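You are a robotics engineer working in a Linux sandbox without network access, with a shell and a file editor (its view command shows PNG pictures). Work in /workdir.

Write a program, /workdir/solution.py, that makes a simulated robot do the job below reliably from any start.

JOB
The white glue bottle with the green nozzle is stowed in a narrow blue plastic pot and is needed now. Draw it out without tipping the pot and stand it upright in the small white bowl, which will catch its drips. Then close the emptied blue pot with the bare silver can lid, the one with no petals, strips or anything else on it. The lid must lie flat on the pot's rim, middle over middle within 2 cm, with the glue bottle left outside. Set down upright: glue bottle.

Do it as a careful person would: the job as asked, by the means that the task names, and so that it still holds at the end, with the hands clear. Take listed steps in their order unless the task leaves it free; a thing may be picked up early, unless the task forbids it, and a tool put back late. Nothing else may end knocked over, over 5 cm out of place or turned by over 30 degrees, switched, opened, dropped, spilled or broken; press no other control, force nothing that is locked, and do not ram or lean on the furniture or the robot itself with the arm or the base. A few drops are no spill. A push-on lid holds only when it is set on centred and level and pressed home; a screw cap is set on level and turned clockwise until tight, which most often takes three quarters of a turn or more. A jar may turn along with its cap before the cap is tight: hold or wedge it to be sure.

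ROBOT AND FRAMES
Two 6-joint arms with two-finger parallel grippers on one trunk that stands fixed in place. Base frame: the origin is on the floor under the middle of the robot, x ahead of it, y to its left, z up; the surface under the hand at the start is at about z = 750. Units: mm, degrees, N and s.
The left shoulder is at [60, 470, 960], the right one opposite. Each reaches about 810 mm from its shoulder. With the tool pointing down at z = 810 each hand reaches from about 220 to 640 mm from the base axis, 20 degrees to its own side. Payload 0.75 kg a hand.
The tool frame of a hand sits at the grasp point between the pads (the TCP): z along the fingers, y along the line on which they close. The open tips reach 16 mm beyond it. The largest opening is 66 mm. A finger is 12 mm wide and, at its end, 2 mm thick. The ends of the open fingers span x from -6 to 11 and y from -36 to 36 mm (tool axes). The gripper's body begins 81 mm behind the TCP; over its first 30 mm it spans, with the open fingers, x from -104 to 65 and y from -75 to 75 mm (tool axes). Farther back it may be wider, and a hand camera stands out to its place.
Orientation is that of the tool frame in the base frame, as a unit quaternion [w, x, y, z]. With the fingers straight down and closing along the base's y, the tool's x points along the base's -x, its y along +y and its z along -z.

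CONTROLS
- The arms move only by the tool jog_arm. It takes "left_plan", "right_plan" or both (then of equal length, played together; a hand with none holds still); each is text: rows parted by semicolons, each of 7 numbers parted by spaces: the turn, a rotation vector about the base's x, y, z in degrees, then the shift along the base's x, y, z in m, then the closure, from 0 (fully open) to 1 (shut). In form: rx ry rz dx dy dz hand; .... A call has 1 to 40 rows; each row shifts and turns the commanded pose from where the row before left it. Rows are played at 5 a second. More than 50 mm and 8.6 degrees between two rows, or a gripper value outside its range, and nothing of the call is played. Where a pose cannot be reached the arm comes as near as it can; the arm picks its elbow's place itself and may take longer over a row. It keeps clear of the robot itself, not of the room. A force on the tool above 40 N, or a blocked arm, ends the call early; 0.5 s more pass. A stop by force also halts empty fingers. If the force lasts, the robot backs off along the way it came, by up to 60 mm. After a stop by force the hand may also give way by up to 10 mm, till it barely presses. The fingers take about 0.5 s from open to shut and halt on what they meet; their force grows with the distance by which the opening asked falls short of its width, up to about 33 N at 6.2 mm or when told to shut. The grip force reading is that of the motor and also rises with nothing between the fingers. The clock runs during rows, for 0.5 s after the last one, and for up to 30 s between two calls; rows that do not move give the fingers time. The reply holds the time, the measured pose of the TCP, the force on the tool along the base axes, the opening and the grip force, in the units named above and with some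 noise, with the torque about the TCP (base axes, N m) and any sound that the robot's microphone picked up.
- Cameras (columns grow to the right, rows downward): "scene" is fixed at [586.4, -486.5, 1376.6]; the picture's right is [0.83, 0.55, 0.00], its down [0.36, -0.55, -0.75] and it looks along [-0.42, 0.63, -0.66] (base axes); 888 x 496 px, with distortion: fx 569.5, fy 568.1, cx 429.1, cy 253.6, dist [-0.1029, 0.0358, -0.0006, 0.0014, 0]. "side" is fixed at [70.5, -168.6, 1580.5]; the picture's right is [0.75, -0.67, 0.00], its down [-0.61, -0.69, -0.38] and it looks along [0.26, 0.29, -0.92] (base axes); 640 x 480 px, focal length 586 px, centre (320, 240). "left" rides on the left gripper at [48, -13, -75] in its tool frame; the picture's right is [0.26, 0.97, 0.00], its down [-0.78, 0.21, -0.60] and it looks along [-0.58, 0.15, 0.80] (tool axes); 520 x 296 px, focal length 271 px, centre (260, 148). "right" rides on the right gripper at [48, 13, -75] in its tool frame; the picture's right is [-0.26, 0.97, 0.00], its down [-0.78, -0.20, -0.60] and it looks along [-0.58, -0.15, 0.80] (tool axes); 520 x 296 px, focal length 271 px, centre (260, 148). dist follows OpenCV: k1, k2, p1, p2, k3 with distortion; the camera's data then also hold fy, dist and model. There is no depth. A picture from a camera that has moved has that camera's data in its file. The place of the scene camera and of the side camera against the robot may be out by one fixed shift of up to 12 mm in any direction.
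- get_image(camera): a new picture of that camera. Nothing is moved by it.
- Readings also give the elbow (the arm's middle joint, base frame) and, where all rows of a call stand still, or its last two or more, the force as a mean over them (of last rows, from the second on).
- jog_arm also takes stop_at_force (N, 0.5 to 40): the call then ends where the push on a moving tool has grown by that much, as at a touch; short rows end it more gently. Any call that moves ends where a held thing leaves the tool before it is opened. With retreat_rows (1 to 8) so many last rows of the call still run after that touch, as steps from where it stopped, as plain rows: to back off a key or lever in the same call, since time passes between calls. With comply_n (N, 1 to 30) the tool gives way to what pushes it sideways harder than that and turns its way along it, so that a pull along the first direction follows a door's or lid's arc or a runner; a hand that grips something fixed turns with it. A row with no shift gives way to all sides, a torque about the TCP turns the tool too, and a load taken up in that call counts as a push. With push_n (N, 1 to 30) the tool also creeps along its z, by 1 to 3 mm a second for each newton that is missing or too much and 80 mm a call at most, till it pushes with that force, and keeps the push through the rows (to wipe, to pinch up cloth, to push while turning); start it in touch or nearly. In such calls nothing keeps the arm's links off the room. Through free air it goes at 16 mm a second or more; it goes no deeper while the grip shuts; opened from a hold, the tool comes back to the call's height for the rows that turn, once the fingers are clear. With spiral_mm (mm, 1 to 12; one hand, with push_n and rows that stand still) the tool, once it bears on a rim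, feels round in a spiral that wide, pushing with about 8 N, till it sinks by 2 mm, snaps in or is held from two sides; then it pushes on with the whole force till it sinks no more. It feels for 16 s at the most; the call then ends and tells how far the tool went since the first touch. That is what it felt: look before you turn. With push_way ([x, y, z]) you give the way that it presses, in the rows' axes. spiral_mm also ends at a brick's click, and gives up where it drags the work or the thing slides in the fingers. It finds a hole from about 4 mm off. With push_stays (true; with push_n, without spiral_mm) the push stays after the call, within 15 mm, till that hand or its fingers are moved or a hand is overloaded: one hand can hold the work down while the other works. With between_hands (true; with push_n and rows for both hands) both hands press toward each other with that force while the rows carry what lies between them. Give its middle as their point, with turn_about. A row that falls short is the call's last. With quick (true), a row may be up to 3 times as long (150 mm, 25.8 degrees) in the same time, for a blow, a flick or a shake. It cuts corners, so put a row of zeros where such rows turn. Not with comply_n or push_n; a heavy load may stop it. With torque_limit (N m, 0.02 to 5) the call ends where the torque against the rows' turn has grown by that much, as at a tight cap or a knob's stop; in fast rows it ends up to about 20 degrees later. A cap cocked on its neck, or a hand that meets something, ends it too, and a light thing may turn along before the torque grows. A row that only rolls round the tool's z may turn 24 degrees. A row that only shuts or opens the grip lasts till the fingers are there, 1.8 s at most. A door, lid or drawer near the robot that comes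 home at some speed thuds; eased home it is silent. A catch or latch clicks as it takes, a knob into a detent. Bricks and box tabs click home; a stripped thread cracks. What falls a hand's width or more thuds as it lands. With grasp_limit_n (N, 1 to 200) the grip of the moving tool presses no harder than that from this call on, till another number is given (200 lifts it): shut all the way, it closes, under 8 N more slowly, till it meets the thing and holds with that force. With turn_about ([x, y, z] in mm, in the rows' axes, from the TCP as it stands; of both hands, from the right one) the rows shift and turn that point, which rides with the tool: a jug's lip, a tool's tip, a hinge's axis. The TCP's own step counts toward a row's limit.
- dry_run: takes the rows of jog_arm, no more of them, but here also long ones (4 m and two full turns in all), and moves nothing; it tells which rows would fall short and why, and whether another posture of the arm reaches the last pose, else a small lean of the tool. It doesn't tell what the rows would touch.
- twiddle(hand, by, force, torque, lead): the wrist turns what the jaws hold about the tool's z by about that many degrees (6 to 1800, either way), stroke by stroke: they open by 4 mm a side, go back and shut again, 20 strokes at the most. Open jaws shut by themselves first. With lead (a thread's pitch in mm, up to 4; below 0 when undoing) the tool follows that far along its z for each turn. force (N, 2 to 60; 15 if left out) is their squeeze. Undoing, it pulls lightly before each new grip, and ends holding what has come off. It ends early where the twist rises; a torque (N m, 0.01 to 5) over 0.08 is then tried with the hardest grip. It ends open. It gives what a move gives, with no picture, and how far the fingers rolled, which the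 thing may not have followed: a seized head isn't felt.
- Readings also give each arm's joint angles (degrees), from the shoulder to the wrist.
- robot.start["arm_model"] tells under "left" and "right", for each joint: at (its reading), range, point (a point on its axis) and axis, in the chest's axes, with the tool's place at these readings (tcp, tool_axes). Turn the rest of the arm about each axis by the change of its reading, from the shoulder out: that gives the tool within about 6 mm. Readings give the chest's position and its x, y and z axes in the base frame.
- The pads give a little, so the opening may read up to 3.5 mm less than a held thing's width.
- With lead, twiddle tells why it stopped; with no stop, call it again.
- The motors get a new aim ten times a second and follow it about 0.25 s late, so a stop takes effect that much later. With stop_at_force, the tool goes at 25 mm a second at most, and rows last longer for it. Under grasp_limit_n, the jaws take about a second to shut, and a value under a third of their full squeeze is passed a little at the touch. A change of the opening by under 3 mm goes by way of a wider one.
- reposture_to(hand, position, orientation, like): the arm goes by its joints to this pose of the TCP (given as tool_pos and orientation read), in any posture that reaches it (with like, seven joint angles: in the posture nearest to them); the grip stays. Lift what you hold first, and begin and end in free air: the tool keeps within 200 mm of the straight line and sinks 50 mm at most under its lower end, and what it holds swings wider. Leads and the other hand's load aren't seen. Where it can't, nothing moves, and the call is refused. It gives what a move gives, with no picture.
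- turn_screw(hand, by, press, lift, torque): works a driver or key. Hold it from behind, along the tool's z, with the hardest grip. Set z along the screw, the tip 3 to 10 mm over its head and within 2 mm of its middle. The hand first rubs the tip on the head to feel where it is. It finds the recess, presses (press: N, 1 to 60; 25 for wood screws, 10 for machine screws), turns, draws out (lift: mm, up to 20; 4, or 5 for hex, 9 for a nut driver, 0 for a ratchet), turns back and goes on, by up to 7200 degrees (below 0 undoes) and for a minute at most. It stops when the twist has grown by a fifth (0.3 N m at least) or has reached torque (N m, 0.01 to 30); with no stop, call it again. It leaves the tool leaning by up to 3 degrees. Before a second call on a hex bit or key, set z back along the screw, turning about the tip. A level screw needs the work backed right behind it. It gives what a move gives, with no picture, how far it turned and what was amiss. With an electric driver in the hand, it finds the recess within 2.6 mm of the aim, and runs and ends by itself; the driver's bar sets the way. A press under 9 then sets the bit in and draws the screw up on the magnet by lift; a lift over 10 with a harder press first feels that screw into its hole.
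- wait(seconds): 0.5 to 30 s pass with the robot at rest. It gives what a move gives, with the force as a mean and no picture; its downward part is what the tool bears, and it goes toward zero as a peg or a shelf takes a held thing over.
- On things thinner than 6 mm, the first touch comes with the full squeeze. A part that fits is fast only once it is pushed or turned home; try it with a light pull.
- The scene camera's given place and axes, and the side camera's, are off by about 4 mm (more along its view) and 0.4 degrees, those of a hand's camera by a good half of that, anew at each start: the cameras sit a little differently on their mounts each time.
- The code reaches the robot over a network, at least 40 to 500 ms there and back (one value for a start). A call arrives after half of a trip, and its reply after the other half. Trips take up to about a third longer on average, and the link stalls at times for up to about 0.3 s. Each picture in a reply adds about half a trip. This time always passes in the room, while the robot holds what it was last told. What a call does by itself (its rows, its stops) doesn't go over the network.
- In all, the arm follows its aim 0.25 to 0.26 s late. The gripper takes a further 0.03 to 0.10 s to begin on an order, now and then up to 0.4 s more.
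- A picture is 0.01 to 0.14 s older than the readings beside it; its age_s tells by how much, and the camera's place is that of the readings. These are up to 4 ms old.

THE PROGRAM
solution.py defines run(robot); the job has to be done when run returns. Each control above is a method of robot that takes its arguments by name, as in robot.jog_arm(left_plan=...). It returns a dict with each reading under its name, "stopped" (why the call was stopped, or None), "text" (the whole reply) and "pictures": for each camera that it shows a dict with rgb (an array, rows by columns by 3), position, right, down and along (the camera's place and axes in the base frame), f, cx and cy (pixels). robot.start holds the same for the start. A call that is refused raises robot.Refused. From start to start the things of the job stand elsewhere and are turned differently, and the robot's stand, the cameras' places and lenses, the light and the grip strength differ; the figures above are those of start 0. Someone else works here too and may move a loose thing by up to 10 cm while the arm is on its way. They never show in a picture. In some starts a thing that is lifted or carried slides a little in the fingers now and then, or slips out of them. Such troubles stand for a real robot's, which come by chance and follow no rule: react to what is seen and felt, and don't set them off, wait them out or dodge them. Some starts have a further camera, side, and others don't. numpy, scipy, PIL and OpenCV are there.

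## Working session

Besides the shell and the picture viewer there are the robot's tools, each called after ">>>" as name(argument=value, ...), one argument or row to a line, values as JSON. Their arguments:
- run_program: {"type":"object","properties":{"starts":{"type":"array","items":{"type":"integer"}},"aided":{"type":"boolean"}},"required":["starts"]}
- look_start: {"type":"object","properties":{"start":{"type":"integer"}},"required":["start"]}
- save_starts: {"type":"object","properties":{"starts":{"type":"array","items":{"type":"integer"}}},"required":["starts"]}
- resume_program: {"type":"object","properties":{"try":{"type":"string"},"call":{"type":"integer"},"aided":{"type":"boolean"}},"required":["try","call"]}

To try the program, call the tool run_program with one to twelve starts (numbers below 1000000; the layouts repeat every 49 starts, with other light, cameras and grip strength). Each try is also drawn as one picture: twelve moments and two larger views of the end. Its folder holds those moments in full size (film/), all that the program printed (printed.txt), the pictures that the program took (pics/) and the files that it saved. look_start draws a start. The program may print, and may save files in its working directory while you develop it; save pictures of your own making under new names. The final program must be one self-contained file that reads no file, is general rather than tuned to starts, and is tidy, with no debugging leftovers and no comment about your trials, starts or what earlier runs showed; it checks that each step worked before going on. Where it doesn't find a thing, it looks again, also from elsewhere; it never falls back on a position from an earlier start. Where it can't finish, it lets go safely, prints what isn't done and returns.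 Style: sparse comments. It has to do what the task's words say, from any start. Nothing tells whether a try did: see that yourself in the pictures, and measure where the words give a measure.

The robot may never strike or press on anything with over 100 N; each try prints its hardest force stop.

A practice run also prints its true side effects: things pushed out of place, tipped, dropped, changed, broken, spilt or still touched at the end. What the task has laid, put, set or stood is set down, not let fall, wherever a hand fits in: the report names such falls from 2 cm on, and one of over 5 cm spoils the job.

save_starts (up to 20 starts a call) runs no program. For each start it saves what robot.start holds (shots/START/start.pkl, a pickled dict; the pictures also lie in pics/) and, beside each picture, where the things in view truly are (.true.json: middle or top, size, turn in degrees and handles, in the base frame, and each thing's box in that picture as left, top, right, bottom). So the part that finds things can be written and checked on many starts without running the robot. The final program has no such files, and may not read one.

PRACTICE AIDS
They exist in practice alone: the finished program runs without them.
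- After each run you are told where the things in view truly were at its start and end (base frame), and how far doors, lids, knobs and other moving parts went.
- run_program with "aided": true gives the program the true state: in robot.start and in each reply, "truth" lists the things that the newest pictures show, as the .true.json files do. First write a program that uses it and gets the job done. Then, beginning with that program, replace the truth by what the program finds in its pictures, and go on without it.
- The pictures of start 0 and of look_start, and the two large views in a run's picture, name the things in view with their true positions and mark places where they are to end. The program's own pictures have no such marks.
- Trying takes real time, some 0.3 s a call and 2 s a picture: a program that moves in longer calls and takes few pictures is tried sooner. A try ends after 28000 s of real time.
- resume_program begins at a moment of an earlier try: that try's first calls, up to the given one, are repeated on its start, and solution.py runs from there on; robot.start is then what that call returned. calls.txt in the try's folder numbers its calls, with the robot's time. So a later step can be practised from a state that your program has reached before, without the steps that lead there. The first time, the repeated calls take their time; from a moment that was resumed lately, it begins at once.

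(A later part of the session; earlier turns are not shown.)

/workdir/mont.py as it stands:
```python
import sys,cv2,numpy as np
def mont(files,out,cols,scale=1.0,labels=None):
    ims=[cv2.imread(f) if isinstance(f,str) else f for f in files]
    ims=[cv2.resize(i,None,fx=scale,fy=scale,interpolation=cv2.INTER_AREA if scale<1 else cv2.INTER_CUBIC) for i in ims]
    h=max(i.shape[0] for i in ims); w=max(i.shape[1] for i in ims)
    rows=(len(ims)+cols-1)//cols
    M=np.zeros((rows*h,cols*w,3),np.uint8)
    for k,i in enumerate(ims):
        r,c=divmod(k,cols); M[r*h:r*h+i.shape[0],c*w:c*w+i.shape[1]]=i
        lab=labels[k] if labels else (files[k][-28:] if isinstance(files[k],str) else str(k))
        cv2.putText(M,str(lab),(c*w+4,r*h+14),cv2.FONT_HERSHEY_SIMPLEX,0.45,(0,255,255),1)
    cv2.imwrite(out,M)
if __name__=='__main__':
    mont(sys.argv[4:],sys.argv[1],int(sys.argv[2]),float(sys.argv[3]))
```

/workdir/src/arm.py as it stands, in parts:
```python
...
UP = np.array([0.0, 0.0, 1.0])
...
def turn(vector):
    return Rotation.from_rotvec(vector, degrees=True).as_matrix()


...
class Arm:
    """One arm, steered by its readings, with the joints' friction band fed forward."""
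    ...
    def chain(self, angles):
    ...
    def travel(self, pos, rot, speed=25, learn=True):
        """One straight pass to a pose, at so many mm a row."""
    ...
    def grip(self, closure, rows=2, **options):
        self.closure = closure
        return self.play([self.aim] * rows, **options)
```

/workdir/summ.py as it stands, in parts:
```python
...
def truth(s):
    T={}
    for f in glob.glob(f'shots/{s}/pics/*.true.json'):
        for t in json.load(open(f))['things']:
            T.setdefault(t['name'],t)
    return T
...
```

View /workdir/v/a.png

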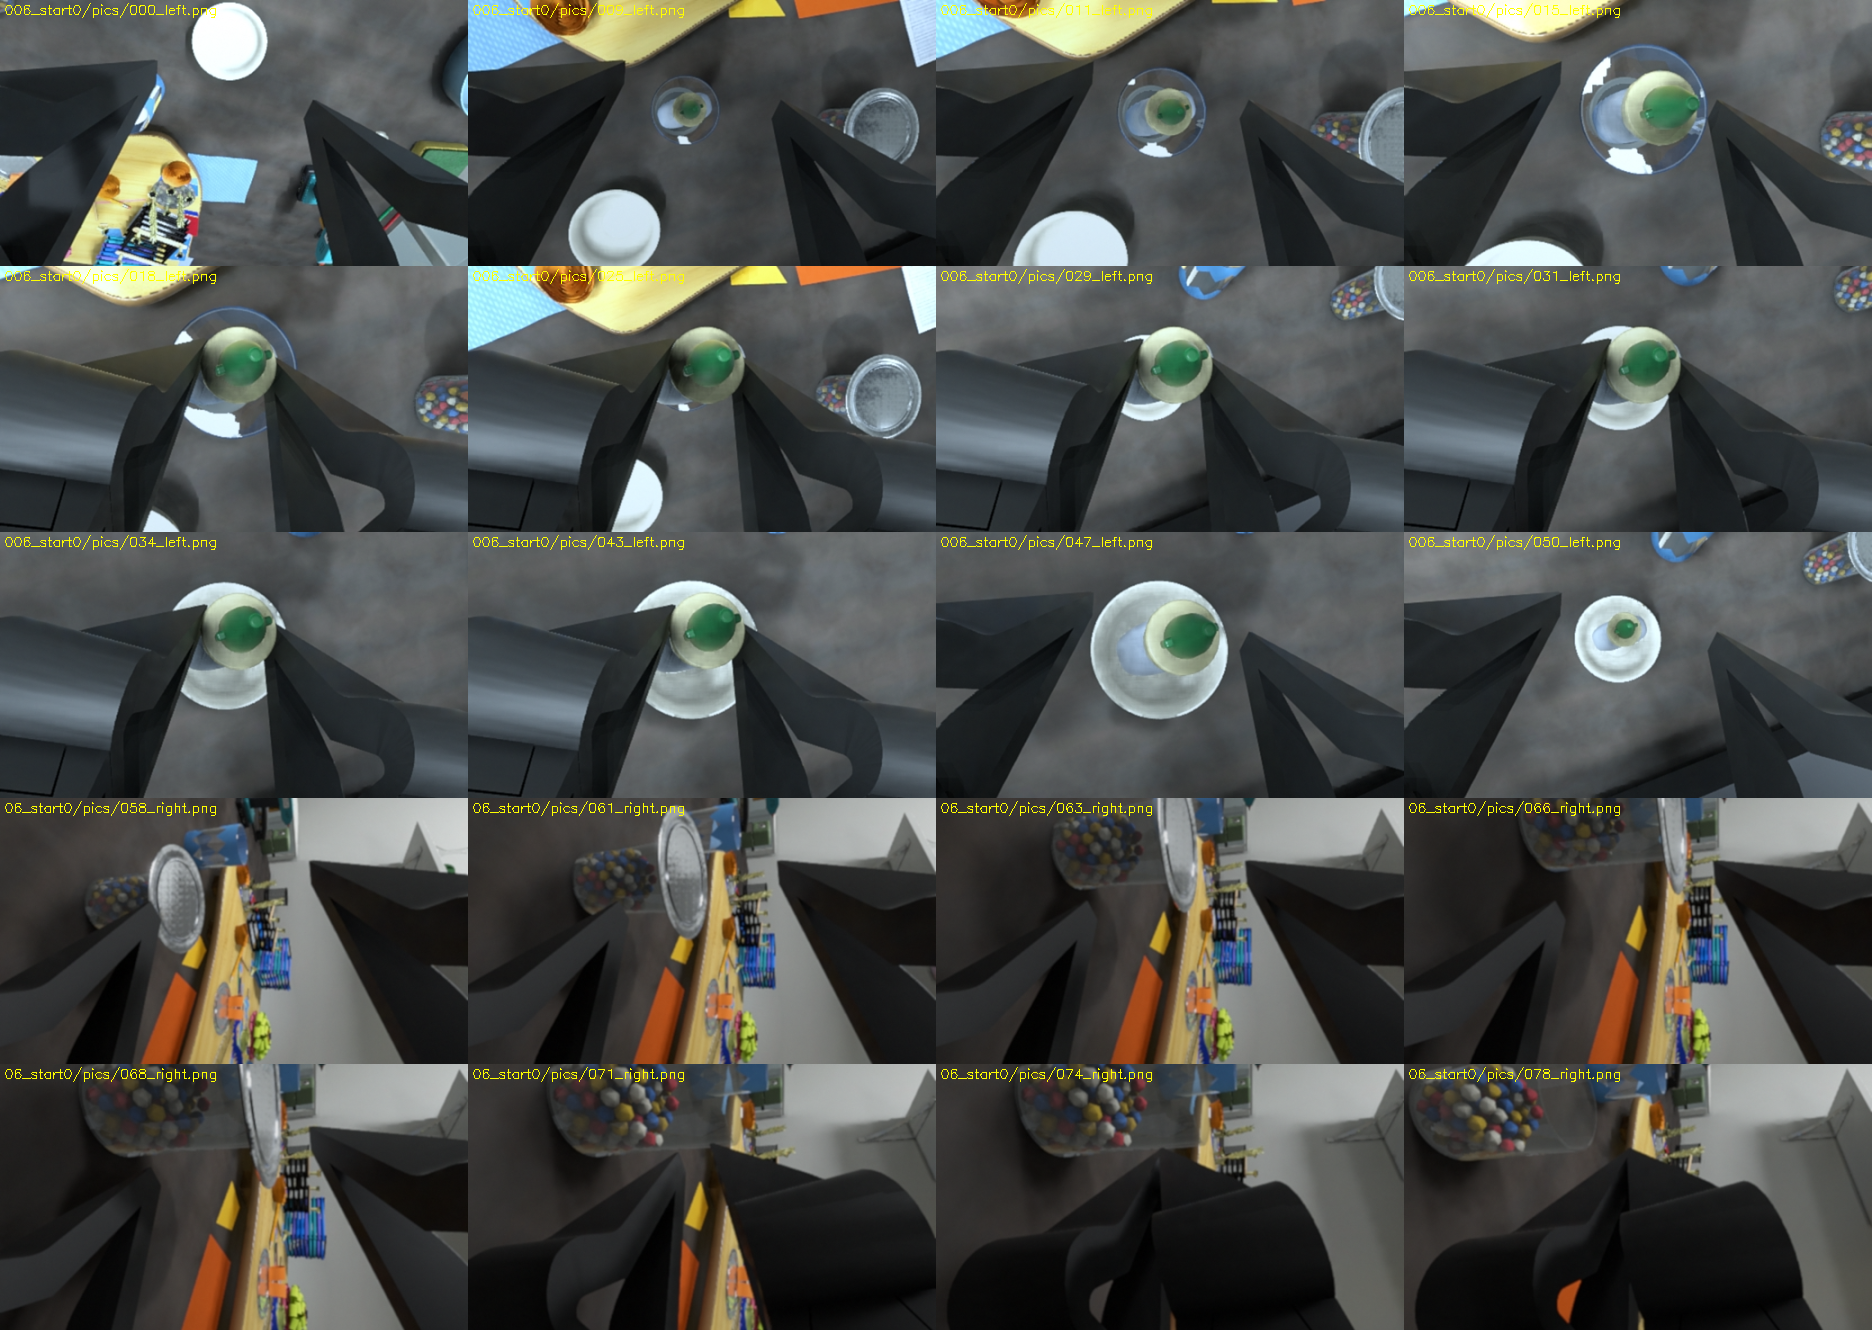

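View /workdir/v/b.png

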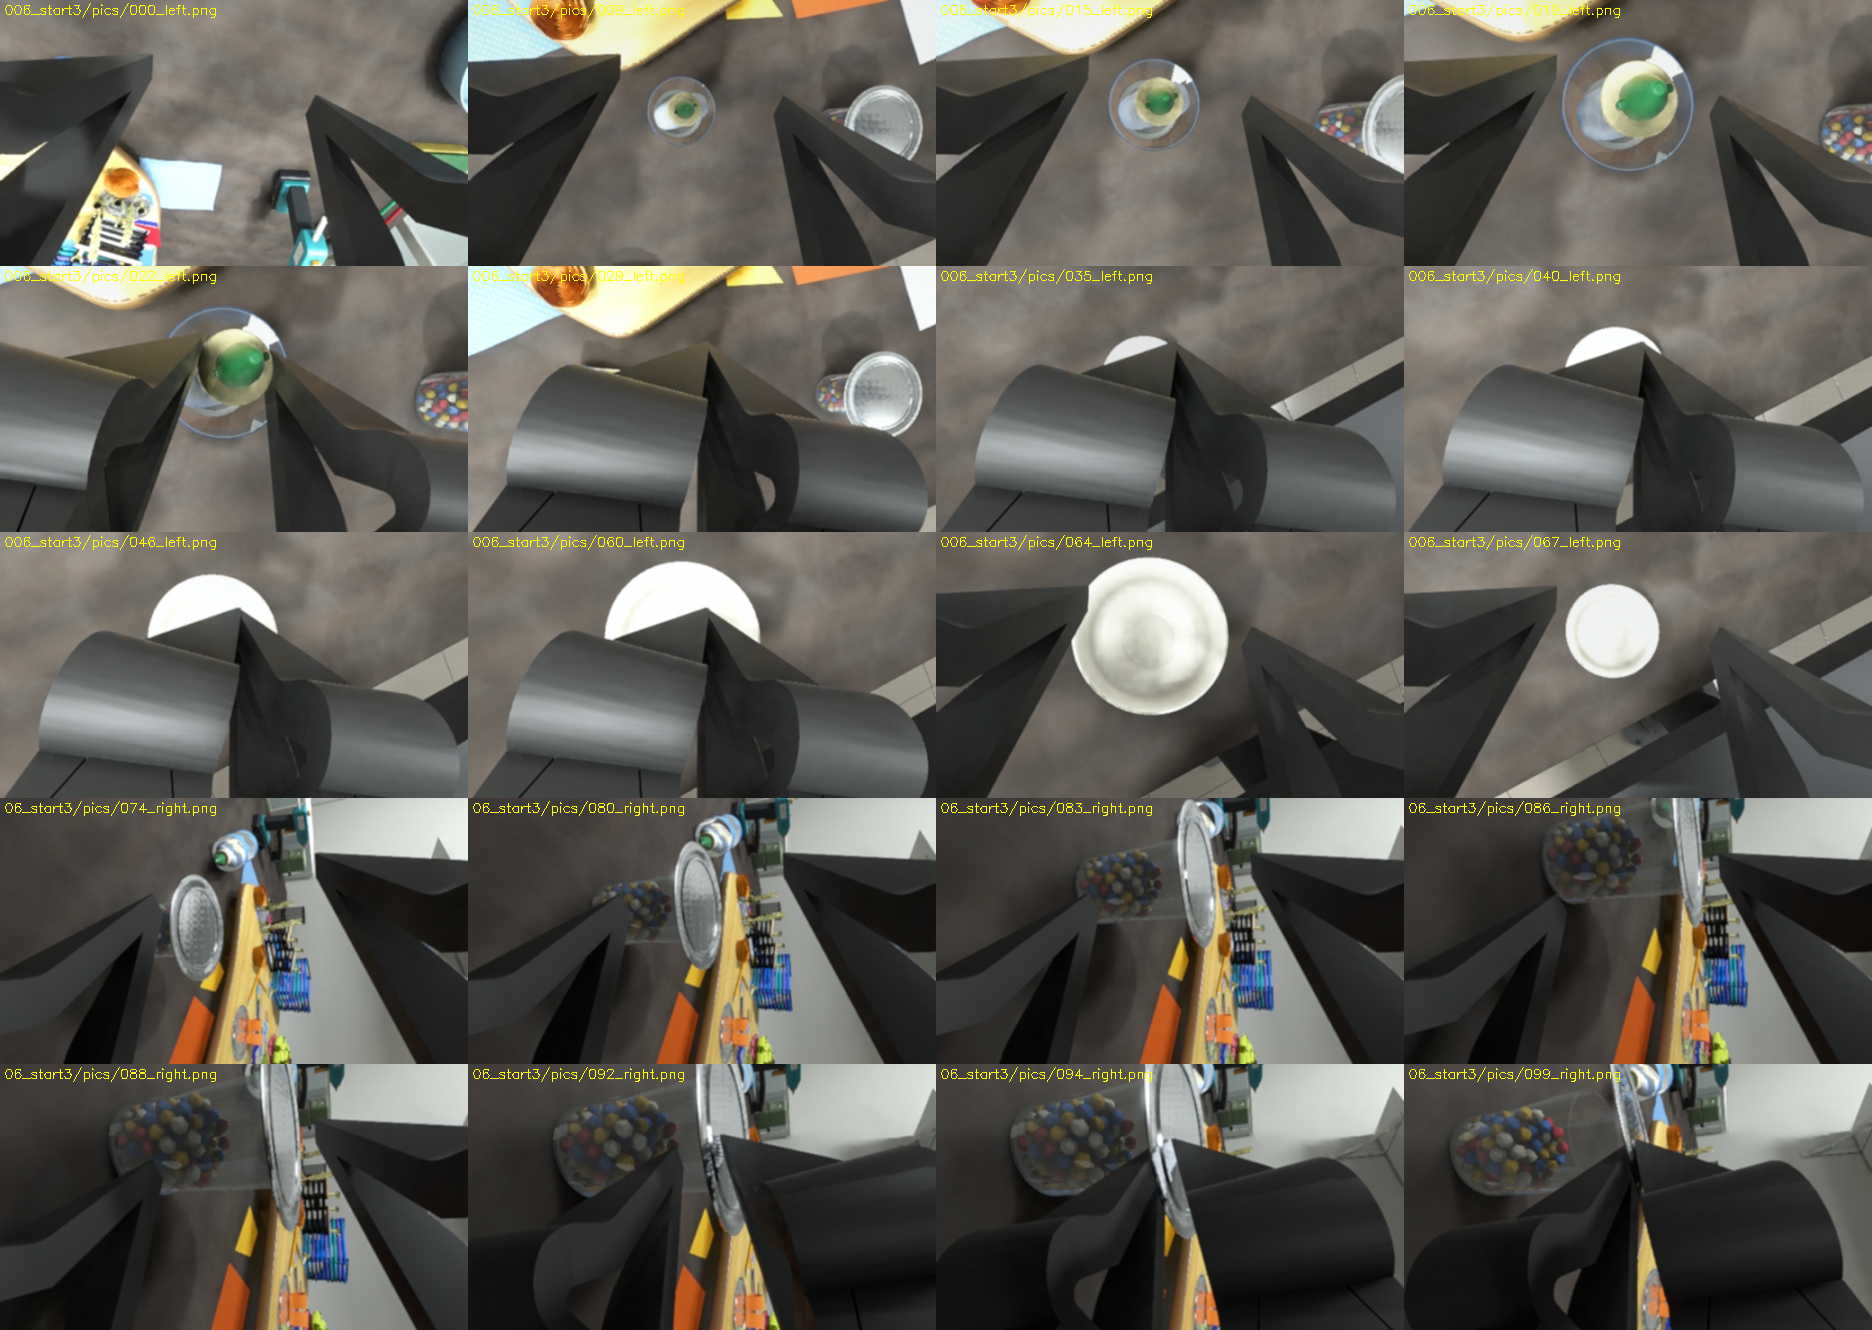

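View /workdir/runs/006_start3/film.png

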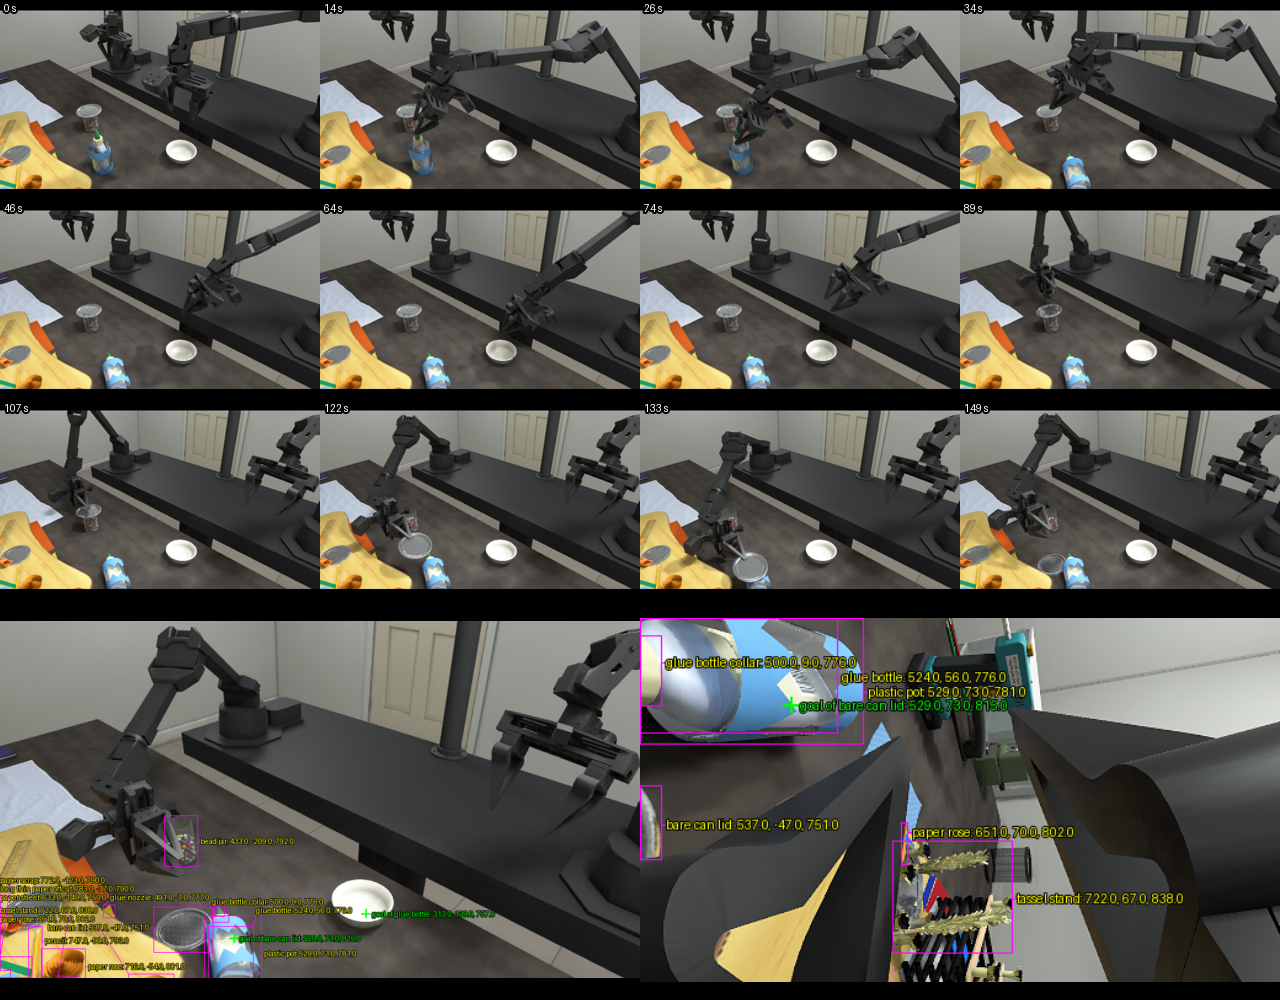

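```bash
cd /workdir; ls runs/006_start3/film; sed -n 14,26p runs/006_start3/calls.txt; python3 - <<'EOF'
import pickle
log=pickle.load(open('runs/006_start3/log.pkl','rb'))
for i in range(16,24):
    n,k,r=log[i]
    print(i,n,r.get('t'),r.get('left_width'),r.get('left_gripper_force'),r.get('stopped'),[(t['name'],t['centre'],t['tilt']) for t in r['truth'] if t['name'] in('glue bottle','plastic pot')])
EOF
```

```text
00_0s.png
01_14s.png
02_26s.png
03_34s.png
04_46s.png
05_64s.png
06_74s.png
07_89s.png
08_107s.png
09_122s.png
10_133s.png
11_149s.png
14 20.1 s jog_arm
15 21.4 s jog_arm
16 21.9 s get_image
17 23.4 s jog_arm
18 25.2 s jog_arm
19 25.7 s get_image
20 26.3 s get_image
21 30.1 s jog_arm
22 31.7 s jog_arm
23 32.9 s jog_arm
24 33.3 s get_image
25 33.9 s get_image
26 38.2 s jog_arm
16 get_image None None None None [('glue bottle', [520.0, -10.0, 812.0], 0), ('plastic pot', [520.0, -10.0, 796.0], 0)]
17 jog_arm 23.4 40.0 0.0 None [('glue bottle', [520.0, -10.0, 812.0], 0), ('plastic pot', [520.0, -10.0, 796.0], 0)]
18 jog_arm 25.2 26.5 23.1 None [('glue bottle', [520.0, -10.0, 812.0], 0), ('plastic pot', [520.0, -10.0, 796.0], 0)]
19 get_image None None None None [('glue bottle', [520.0, -10.0, 812.0], 0), ('plastic pot', [520.0, -10.0, 796.0], 0)]
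20 get_image None None None None [('glue bottle', [520.0, -10.0, 812.0], 0), ('plastic pot', [520.0, -10.0, 796.0], 0)]
21 jog_arm 30.1 0.0 18.0 stopped in row 13 (left hand): the held thing left the tool; the commanded pose is now the measured one [('glue bottle', [524.0, 57.0, 777.0], 89), ('plastic pot', [529.0, 73.0, 781.0], 90)]
22 jog_arm 31.7 0.0 18.1 None [('glue bottle', [524.0, 57.0, 777.0], 89), ('plastic pot', [528.0, 73.0, 781.0], 90)]
23 jog_arm 32.9 0.0 18.2 None [('glue bottle', [524.0, 57.0, 777.0], 89), ('plastic pot', [528.0, 73.0, 781.0], 90)]
```

```bash
cd /workdir; cat > src/t1.py <<'EOF'


def run(robot):
    print(robot.start.keys())
    import pickle
    for k in range(26):
        r = robot.jog_arm(left_plan='0 0 0 0 0 0.005 1')
        print(k, r['t'], r['left_tool_pos'], r['left_width'], r['left_gripper_force'], r['stopped'])
        if k % 3 == 0: robot.get_image(camera='scene')
        if r['stopped']: break
    robot.get_image(camera='scene')
EOF
cat src/arm.py src/t1.py src/rec.py > solution.py
```

```text
(no output)
```

>>> resume_program(
  try="006_start3",
  call=20,
  aided=true,
)

```text
start 3: the program ran to its end; ended at 46 s after 20 calls; force stops 0; side effects: none; picture: runs/007_start3/film.png
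truly, at the start (base frame, mm): glue bottle middle [520.0, -10.0, 812.0], turned -90.0 degrees; bead bowl top [313.0, 139.0, 757.0], turned 110.0 degrees; bare can lid middle [430.0, -210.0, 836.0], turned -90.0 degrees; plastic pot middle [520.0, -10.0, 796.0], turned -90.0 degrees; bowl middle [313.0, 139.0, 769.0], turned 110.0 degrees; glue nozzle middle [520.0, -10.0, 883.0], turned to 180.0 degrees (shut 0.0, open 180.0); bead jar middle [430.0, -210.0, 792.0], turned -90.0 degrees; glue bottle collar middle [520.0, -10.0, 865.0], turned -90.0 degrees; hot glue stick middle [581.0, 338.0, 884.0], slid to 0.0 (shut 0.0, open 44.0); glue gun switch middle [620.0, 345.0, 907.0], slid to 0.0 (shut 0.0, open 12.0); paper rose middle [651.0, 70.0, 802.0], turned -90.0 degrees; glue gun middle [671.0, 354.0, 838.0], turned 10.0 degrees; paper scrap middle [674.0, 100.0, 790.0]; paper scrap middle [692.0, 75.0, 790.0]; battery pack middle [650.0, 350.0, 761.0], turned 10.0 degrees; tassel stand middle [722.0, 67.0, 838.0], turned -90.0 degrees
truly, at the end (base frame, mm): glue bottle middle [516.0, -20.0, 812.0], turned -83.0 degrees; bead bowl top [313.0, 139.0, 757.0], turned 110.0 degrees; bare can lid middle [430.0, -210.0, 836.0], turned -90.0 degrees; plastic pot middle [520.0, -19.0, 796.0], turned -76.0 degrees; glue nozzle middle [516.0, -20.0, 883.0], turned to 180.0 degrees (shut 0.0, open 180.0); glue bottle collar middle [516.0, -20.0, 865.0], turned -83.0 degrees; paper rose middle [651.0, 70.0, 802.0], turned -90.0 degrees; paper scrap middle [674.0, 100.0, 790.0]; paper scrap middle [692.0, 75.0, 790.0]; paper rose middle [716.0, -54.0, 801.0], turned -90.0 degrees; tassel stand middle [722.0, 67.0, 838.0], turned -90.0 degrees; paper sheet middle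 [633.0, -149.0, 750.0]; bead jar middle [430.0, -210.0, 792.0], turned -90.0 degrees; pencil middle [747.0, -90.0, 793.0], turned 68.0 degrees; wiping cloth middle [699.0, 153.0, 751.0]; bowl middle [313.0, 139.0, 769.0], turned 110.0 degrees
truly, parts that move: glue nozzle turns from 0 (shut) to 180 (open) degrees: 180 at the start, 180 to 180 on the way, 180 at the end; hot glue stick slides from 0 (shut) to 44 (open) mm: 0 at the start, 0 to 0 on the way, 0 at the end; glue gun switch slides from 0 (shut) to 12 (open) mm: 0 at the start, 0 to 0 on the way, 0 at the end
      TRUE 0 glue bottle [520.0, -10.0, 812.0] tilt 0 yaw -90.0
      TRUE 0 bare can lid [430.0, -210.0, 836.0] tilt 0 yaw -90.0
      TRUE 0 plastic pot [520.0, -10.0, 796.0] tilt 0 yaw -90.0
      TRUE 0 bead jar [430.0, -210.0, 792.0] tilt 0 yaw -90.0
      TRUE 0 bowl [313.0, 139.0, 769.0] tilt 0 yaw 110.0
dict_keys(['stopped', 'text', 't', 'left_tool_pos', 'left_orientation', 'left_ft_force', 'left_torque', 'left_width', 'left_gripper_force', 'left_joint angles', 'left_elbow', 'right_tool_pos', 'right_orientation', 'right_ft_force', 'right_torque', 'right_width', 'right_gripper_force', 'right_joint angles', 'right_elbow', 'chest position', 'chest axes', 'taken', 'truth', 'pictures', 'arm_model'])
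0 26.7 [516.0, -6.5, 872.0] 26.3 23.2 None
      TRUE 3 glue bottle [519.0, -8.0, 813.0] tilt 1 yaw -90.0
1 28.5 [515.3, -5.7, 873.3] 26.3 22.8 None
      TRUE 4 glue bottle [519.0, -7.0, 815.0] tilt 1 yaw -90.0
2 29.7 [515.3, -5.5, 874.6] 26.3 23.2 None
      TRUE 5 glue bottle [519.0, -7.0, 817.0] tilt 1 yaw -90.0
      TRUE 5 plastic pot [519.0, -8.0, 796.0] tilt 0 yaw -91.0
3 30.8 [516.1, -4.7, 877.2] 26.3 22.7 None
      TRUE 7 glue bottle [520.0, -7.0, 823.0] tilt 1 yaw -90.0
4 32.7 [517.0, -5.7, 882.5] 26.3 23.3 None
      TRUE 8 glue bottle [520.0, -7.0, 826.0] tilt 1 yaw -90.0
5 33.9 [517.1, -5.7, 885.6] 26.3 22.2 None
      TRUE 9 glue bottle [521.0, -8.0, 832.0] tilt 1 yaw -90.0
6 35.1 [518.1, -6.7, 891.6] 26.3 23.0 None
      TRUE 11 glue bottle [521.0, -8.0, 834.0] tilt 1 yaw -90.0
7 37.0 [518.2, -6.3, 893.8] 26.3 22.8 None
      TRUE 12 glue bottle [521.0, -7.0, 836.0] tilt 2 yaw -90.0
8 38.1 [518.3, -5.5, 895.7] 26.3 22.8 None
      TRUE 13 glue bottle [521.0, -7.0, 840.0] tilt 2 yaw -90.0
9 39.3 [518.2, -5.2, 899.7] 26.3 23.5 None
      TRUE 15 glue bottle [521.0, -7.0, 845.0] tilt 2 yaw -90.0
10 41.1 [518.5, -5.9, 904.7] 26.3 22.9 None
      TRUE 16 glue bottle [521.0, -7.0, 849.0] tilt 2 yaw -90.0
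11 42.2 [518.8, -5.6, 909.3] 26.3 23.0 None
      TRUE 17 glue bottle [524.0, -9.0, 835.0] tilt 1 yaw -90.0
12 43.5 [519.3, -6.1, 915.0] 28.0 0.1 None
      TRUE 18 glue bottle [516.0, -20.0, 812.0] tilt 0 yaw -83.0
      TRUE 18 plastic pot [520.0, -19.0, 796.0] tilt 0 yaw -76.0
13 45.5 [520.2, -7.2, 920.6] 0.0 17.7 stopped in row 1 (left hand): the held thing left the tool; the commanded pose is now the measured one
```

```bash
cd /workdir; cat > src/t1.py <<'EOF'


def run(robot):
    import copy
    L = Arm(robot, 'left'); L.closure = 1
    L.aim = L.chain(L.angles + L.band[1])[:2]
    T = lambda n: np.array(robot.truth[n]['centre'], float)
    rot = L.rot.copy()
    def base(): 
        c, m = T('glue bottle collar'), T('glue bottle'); return m + (m - c) * 58 / 53
    for off, tilt in [((8,0),(0,0)),((0,8),(0,0)),((-12,0),(0,0)),((0,-12),(0,0)),((0,0),(0,7)),((9,9),(0,0)),((16,0),(0,0)),((-8,0),(0,-7)),((0,16),(0,0)),((-20,0),(0,0))]:
        r2 = turn([*tilt, 0]) @ rot
        L.travel(L.pos, r2); robot.get_image(camera='left')
        d = T('bowl') + [*off, 0] - base(); d[2] = 772 - base()[2]
        L.travel(L.pos + d, r2); L.travel(L.pos + np.r_[(T('bowl') + [*off, 0] - base())[:2], 0], r2)
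        p = L.pos.copy()
        for k in range(1, 12):
            L.travel(p - 3 * k * UP, r2, learn=False)
            if L.pos[2] - (p[2] - 3 * k) > 4: break
        print('RES touch', off, tilt, base() - T('bowl'), robot.truth['glue bottle']['tilt'])
        L.grip(0.45, 2); L.grip(0.1, 4)
        print('RES  free', base() - T('bowl'), robot.truth['glue bottle']['tilt'], T('bowl'))
        if robot.truth['glue bottle']['tilt'] > 25: break
        c = T('glue bottle collar')
        L.travel(c + [-10, 0, 5], rot)
        L.grip(0.5, 1); L.grip(1, 3)
        L.travel(L.pos + 20 * UP, rot, 8)
EOF
cat src/arm.py src/t1.py src/rec.py | sed 's/print(.      TRUE/(lambda *a: 0)(\x27/' > solution.py
```

```text
(no output)
```

>>> resume_program(
  try="006_start0",
  call=30,
  aided=true,
)

```text
start 0: the program ran to its end; ended at 181 s after 162 calls; force stops 0; side effects: glue bottle/cap is still touched; glue bottle does not stay where it was left; picture: runs/008_start0/film.png
truly, at the start (base frame, mm): glue bottle middle [470.0, 40.0, 812.0], turned -90.0 degrees; bead bowl top [362.0, 156.0, 757.0], turned 138.0 degrees; bare can lid middle [380.0, -160.0, 836.0], turned -90.0 degrees; plastic pot middle [470.0, 40.0, 796.0], turned -90.0 degrees; bead jar middle [380.0, -160.0, 792.0], turned -90.0 degrees; glue nozzle middle [470.0, 40.0, 883.0], turned to 180.0 degrees (shut 0.0, open 180.0); glue bottle collar middle [470.0, 40.0, 865.0], turned -90.0 degrees; bowl middle [362.0, 156.0, 769.0], turned 138.0 degrees; paper sheet middle [583.0, -99.0, 750.0]; hot glue stick middle [531.0, 388.0, 884.0], slid to 0.0 (shut 0.0, open 44.0); paper sheet middle [570.0, -270.0, 751.0]; paper rose middle [601.0, 120.0, 802.0], turned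 -90.0 degrees; glue gun switch middle [570.0, 395.0, 907.0], slid to 0.0 (shut 0.0, open 12.0); can lid with two petals middle [660.0, -169.0, 791.0], turned -90.0 degrees; paper rose middle [666.0, -4.0, 801.0], turned -90.0 degrees; paper scrap middle [624.0, 150.0, 790.0]
truly, at the end (base frame, mm): glue bottle middle [355.0, 173.0, 836.0], turned -104.0 degrees; bead bowl top [364.0, 171.0, 757.0], turned 138.0 degrees; bare can lid middle [380.0, -160.0, 836.0], turned -90.0 degrees; plastic pot middle [471.0, 45.0, 796.0], turned -89.0 degrees; glue bottle collar middle [356.0, 173.0, 889.0], turned -104.0 degrees; glue nozzle middle [356.0, 173.0, 907.0], turned to 180.0 degrees (shut 0.0, open 180.0); bowl middle [364.0, 171.0, 769.0], turned 138.0 degrees; paper rose middle [601.0, 120.0, 802.0], turned -90.0 degrees; hot glue stick middle [531.0, 388.0, 884.0], slid to 0.0 (shut 0.0, open 44.0); paper scrap middle [624.0, 150.0, 790.0]; glue gun switch middle [570.0, 395.0, 907.0], slid to 0.0 (shut 0.0, open 12.0); paper scrap middle [642.0, 125.0, 790.0]; wiping cloth middle [649.0, 203.0, 751.0]; tassel stand middle [672.0, 117.0, 838.0], turned -90.0 degrees; glue gun middle [621.0, 404.0, 838.0], turned 10.0 degrees; glue gun trigger middle [616.0, 403.0, 849.0], slid to -0.0 (shut 0.0, open 10.0)
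truly, parts that move: glue nozzle turns from 0 (shut) to 180 (open) degrees: 180 at the start, 180 to 180 on the way, 180 at the end; hot glue stick slides from 0 (shut) to 44 (open) mm: 0 at the start, 0 to 0 on the way, 0 at the end; glue gun switch slides from 0 (shut) to 12 (open) mm: 0 at the start, 0 to 0 on the way, 0 at the end; glue gun trigger slides from 0 (shut) to 10 (open) mm: -0 at the start, -0 to -0 on the way, -0 at the end
RES touch (8, 0) (0, 0) [  6.9  -1.1 -12. ] 2
RES  free [  7.  -1. -12.] 0 [363. 155. 769.]
RES touch (0, 8) (0, 0) [  1.    4.9 -10. ] 1
RES  free [  0.   3. -12.] 0 [363. 160. 769.]
RES touch (-12, 0) (0, 0) [ -9.2   0.  -12. ] 2
RES  free [ -9.  -1. -12.] 0 [360. 162. 769.]
RES touch (0, -12) (0, 0) [ -1.2 -10.1 -10. ] 2
RES  free [  0.   3. -12.] 0 [361. 160. 769.]
RES touch (0, 0) (0, 7) [ 0.3 -2.1 -9.9] 8
RES  free [ -1.  -3. -12.] 1 [361. 160. 769.]
RES touch (9, 9) (0, 0) [ 10.   5. -11.] 1
RES  free [  6.   2. -12.] 0 [362. 162. 769.]
RES touch (16, 0) (0, 0) [ 12.9  -2.1 -13. ] 1
RES  free [  0.   4. -12.] 0 [364. 164. 769.]
RES touch (-8, 0) (0, -7) [-4.4 -2.1 -9.9] 7
RES  free [ -3.  -1. -12.] 0 [364. 164. 769.]
RES touch (0, 16) (0, 0) [  3.    7.9 -10. ] 1
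RES  free [  1.   2. -12.] 0 [365. 169. 769.]
RES touch (-20, 0) (0, 0) [-13.   -0.1 -11. ] 1
RES  free [ -7.   2. -12.] 0 [364. 171. 769.]
```

```bash
cd /workdir; cat > dev.py <<'EOF'
import pickle, glob, json, cv2, numpy as np
from mont import mont
np.set_printoptions(precision=1,suppress=True,linewidth=200)
def load(run):
    log=pickle.load(open(glob.glob(f'runs/{run}*/log.pkl')[0] if not run.startswith('runs') else run+'/log.pkl','rb'))
    for _,_,r in log:
        for p in (r.get('pictures') or {}).values():
            if isinstance(p['rgb'],bytes): p['rgb']=cv2.imdecode(np.frombuffer(p['rgb'],np.uint8),1)
    return log
def shots(log):
    """(index, camera, picture, last readings, truth)"""
    rd=log[0][2];T={}
    for i,(n,k,r) in enumerate(log):
        if 'left_tool_pos' in r: rd=r
        for t in r.get('truth') or []: T[t['name']]=t
        if n=='get_image': yield i,k['camera'],r['pictures'][k['camera']],rd,dict(T)
def bgr(p): return np.ascontiguousarray(p['rgb'][...,::-1])
EOF
python3 - <<'EOF'
from dev import *
ims=[]
for run,idx,c in [('006_start0','058',(200,110)),('006_start0','061',(240,85)),('006_start3','083',(290,80)),('006_start0','068',(290,80)),('006_start0','015',(265,122)),('006_start0','011',(255,125)),('006_start3','019',(255,115)),('006_start3','009',(238,122))]:
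    f=glob.glob(f'runs/{run}/pics/{idx}_*t.png')[0]
    ims.append(cv2.getRectSubPix(cv2.imread(f),(160,160),c))
mont(ims,'v/a.png',4,2.8)
EOF
```

```text
(no output)
```

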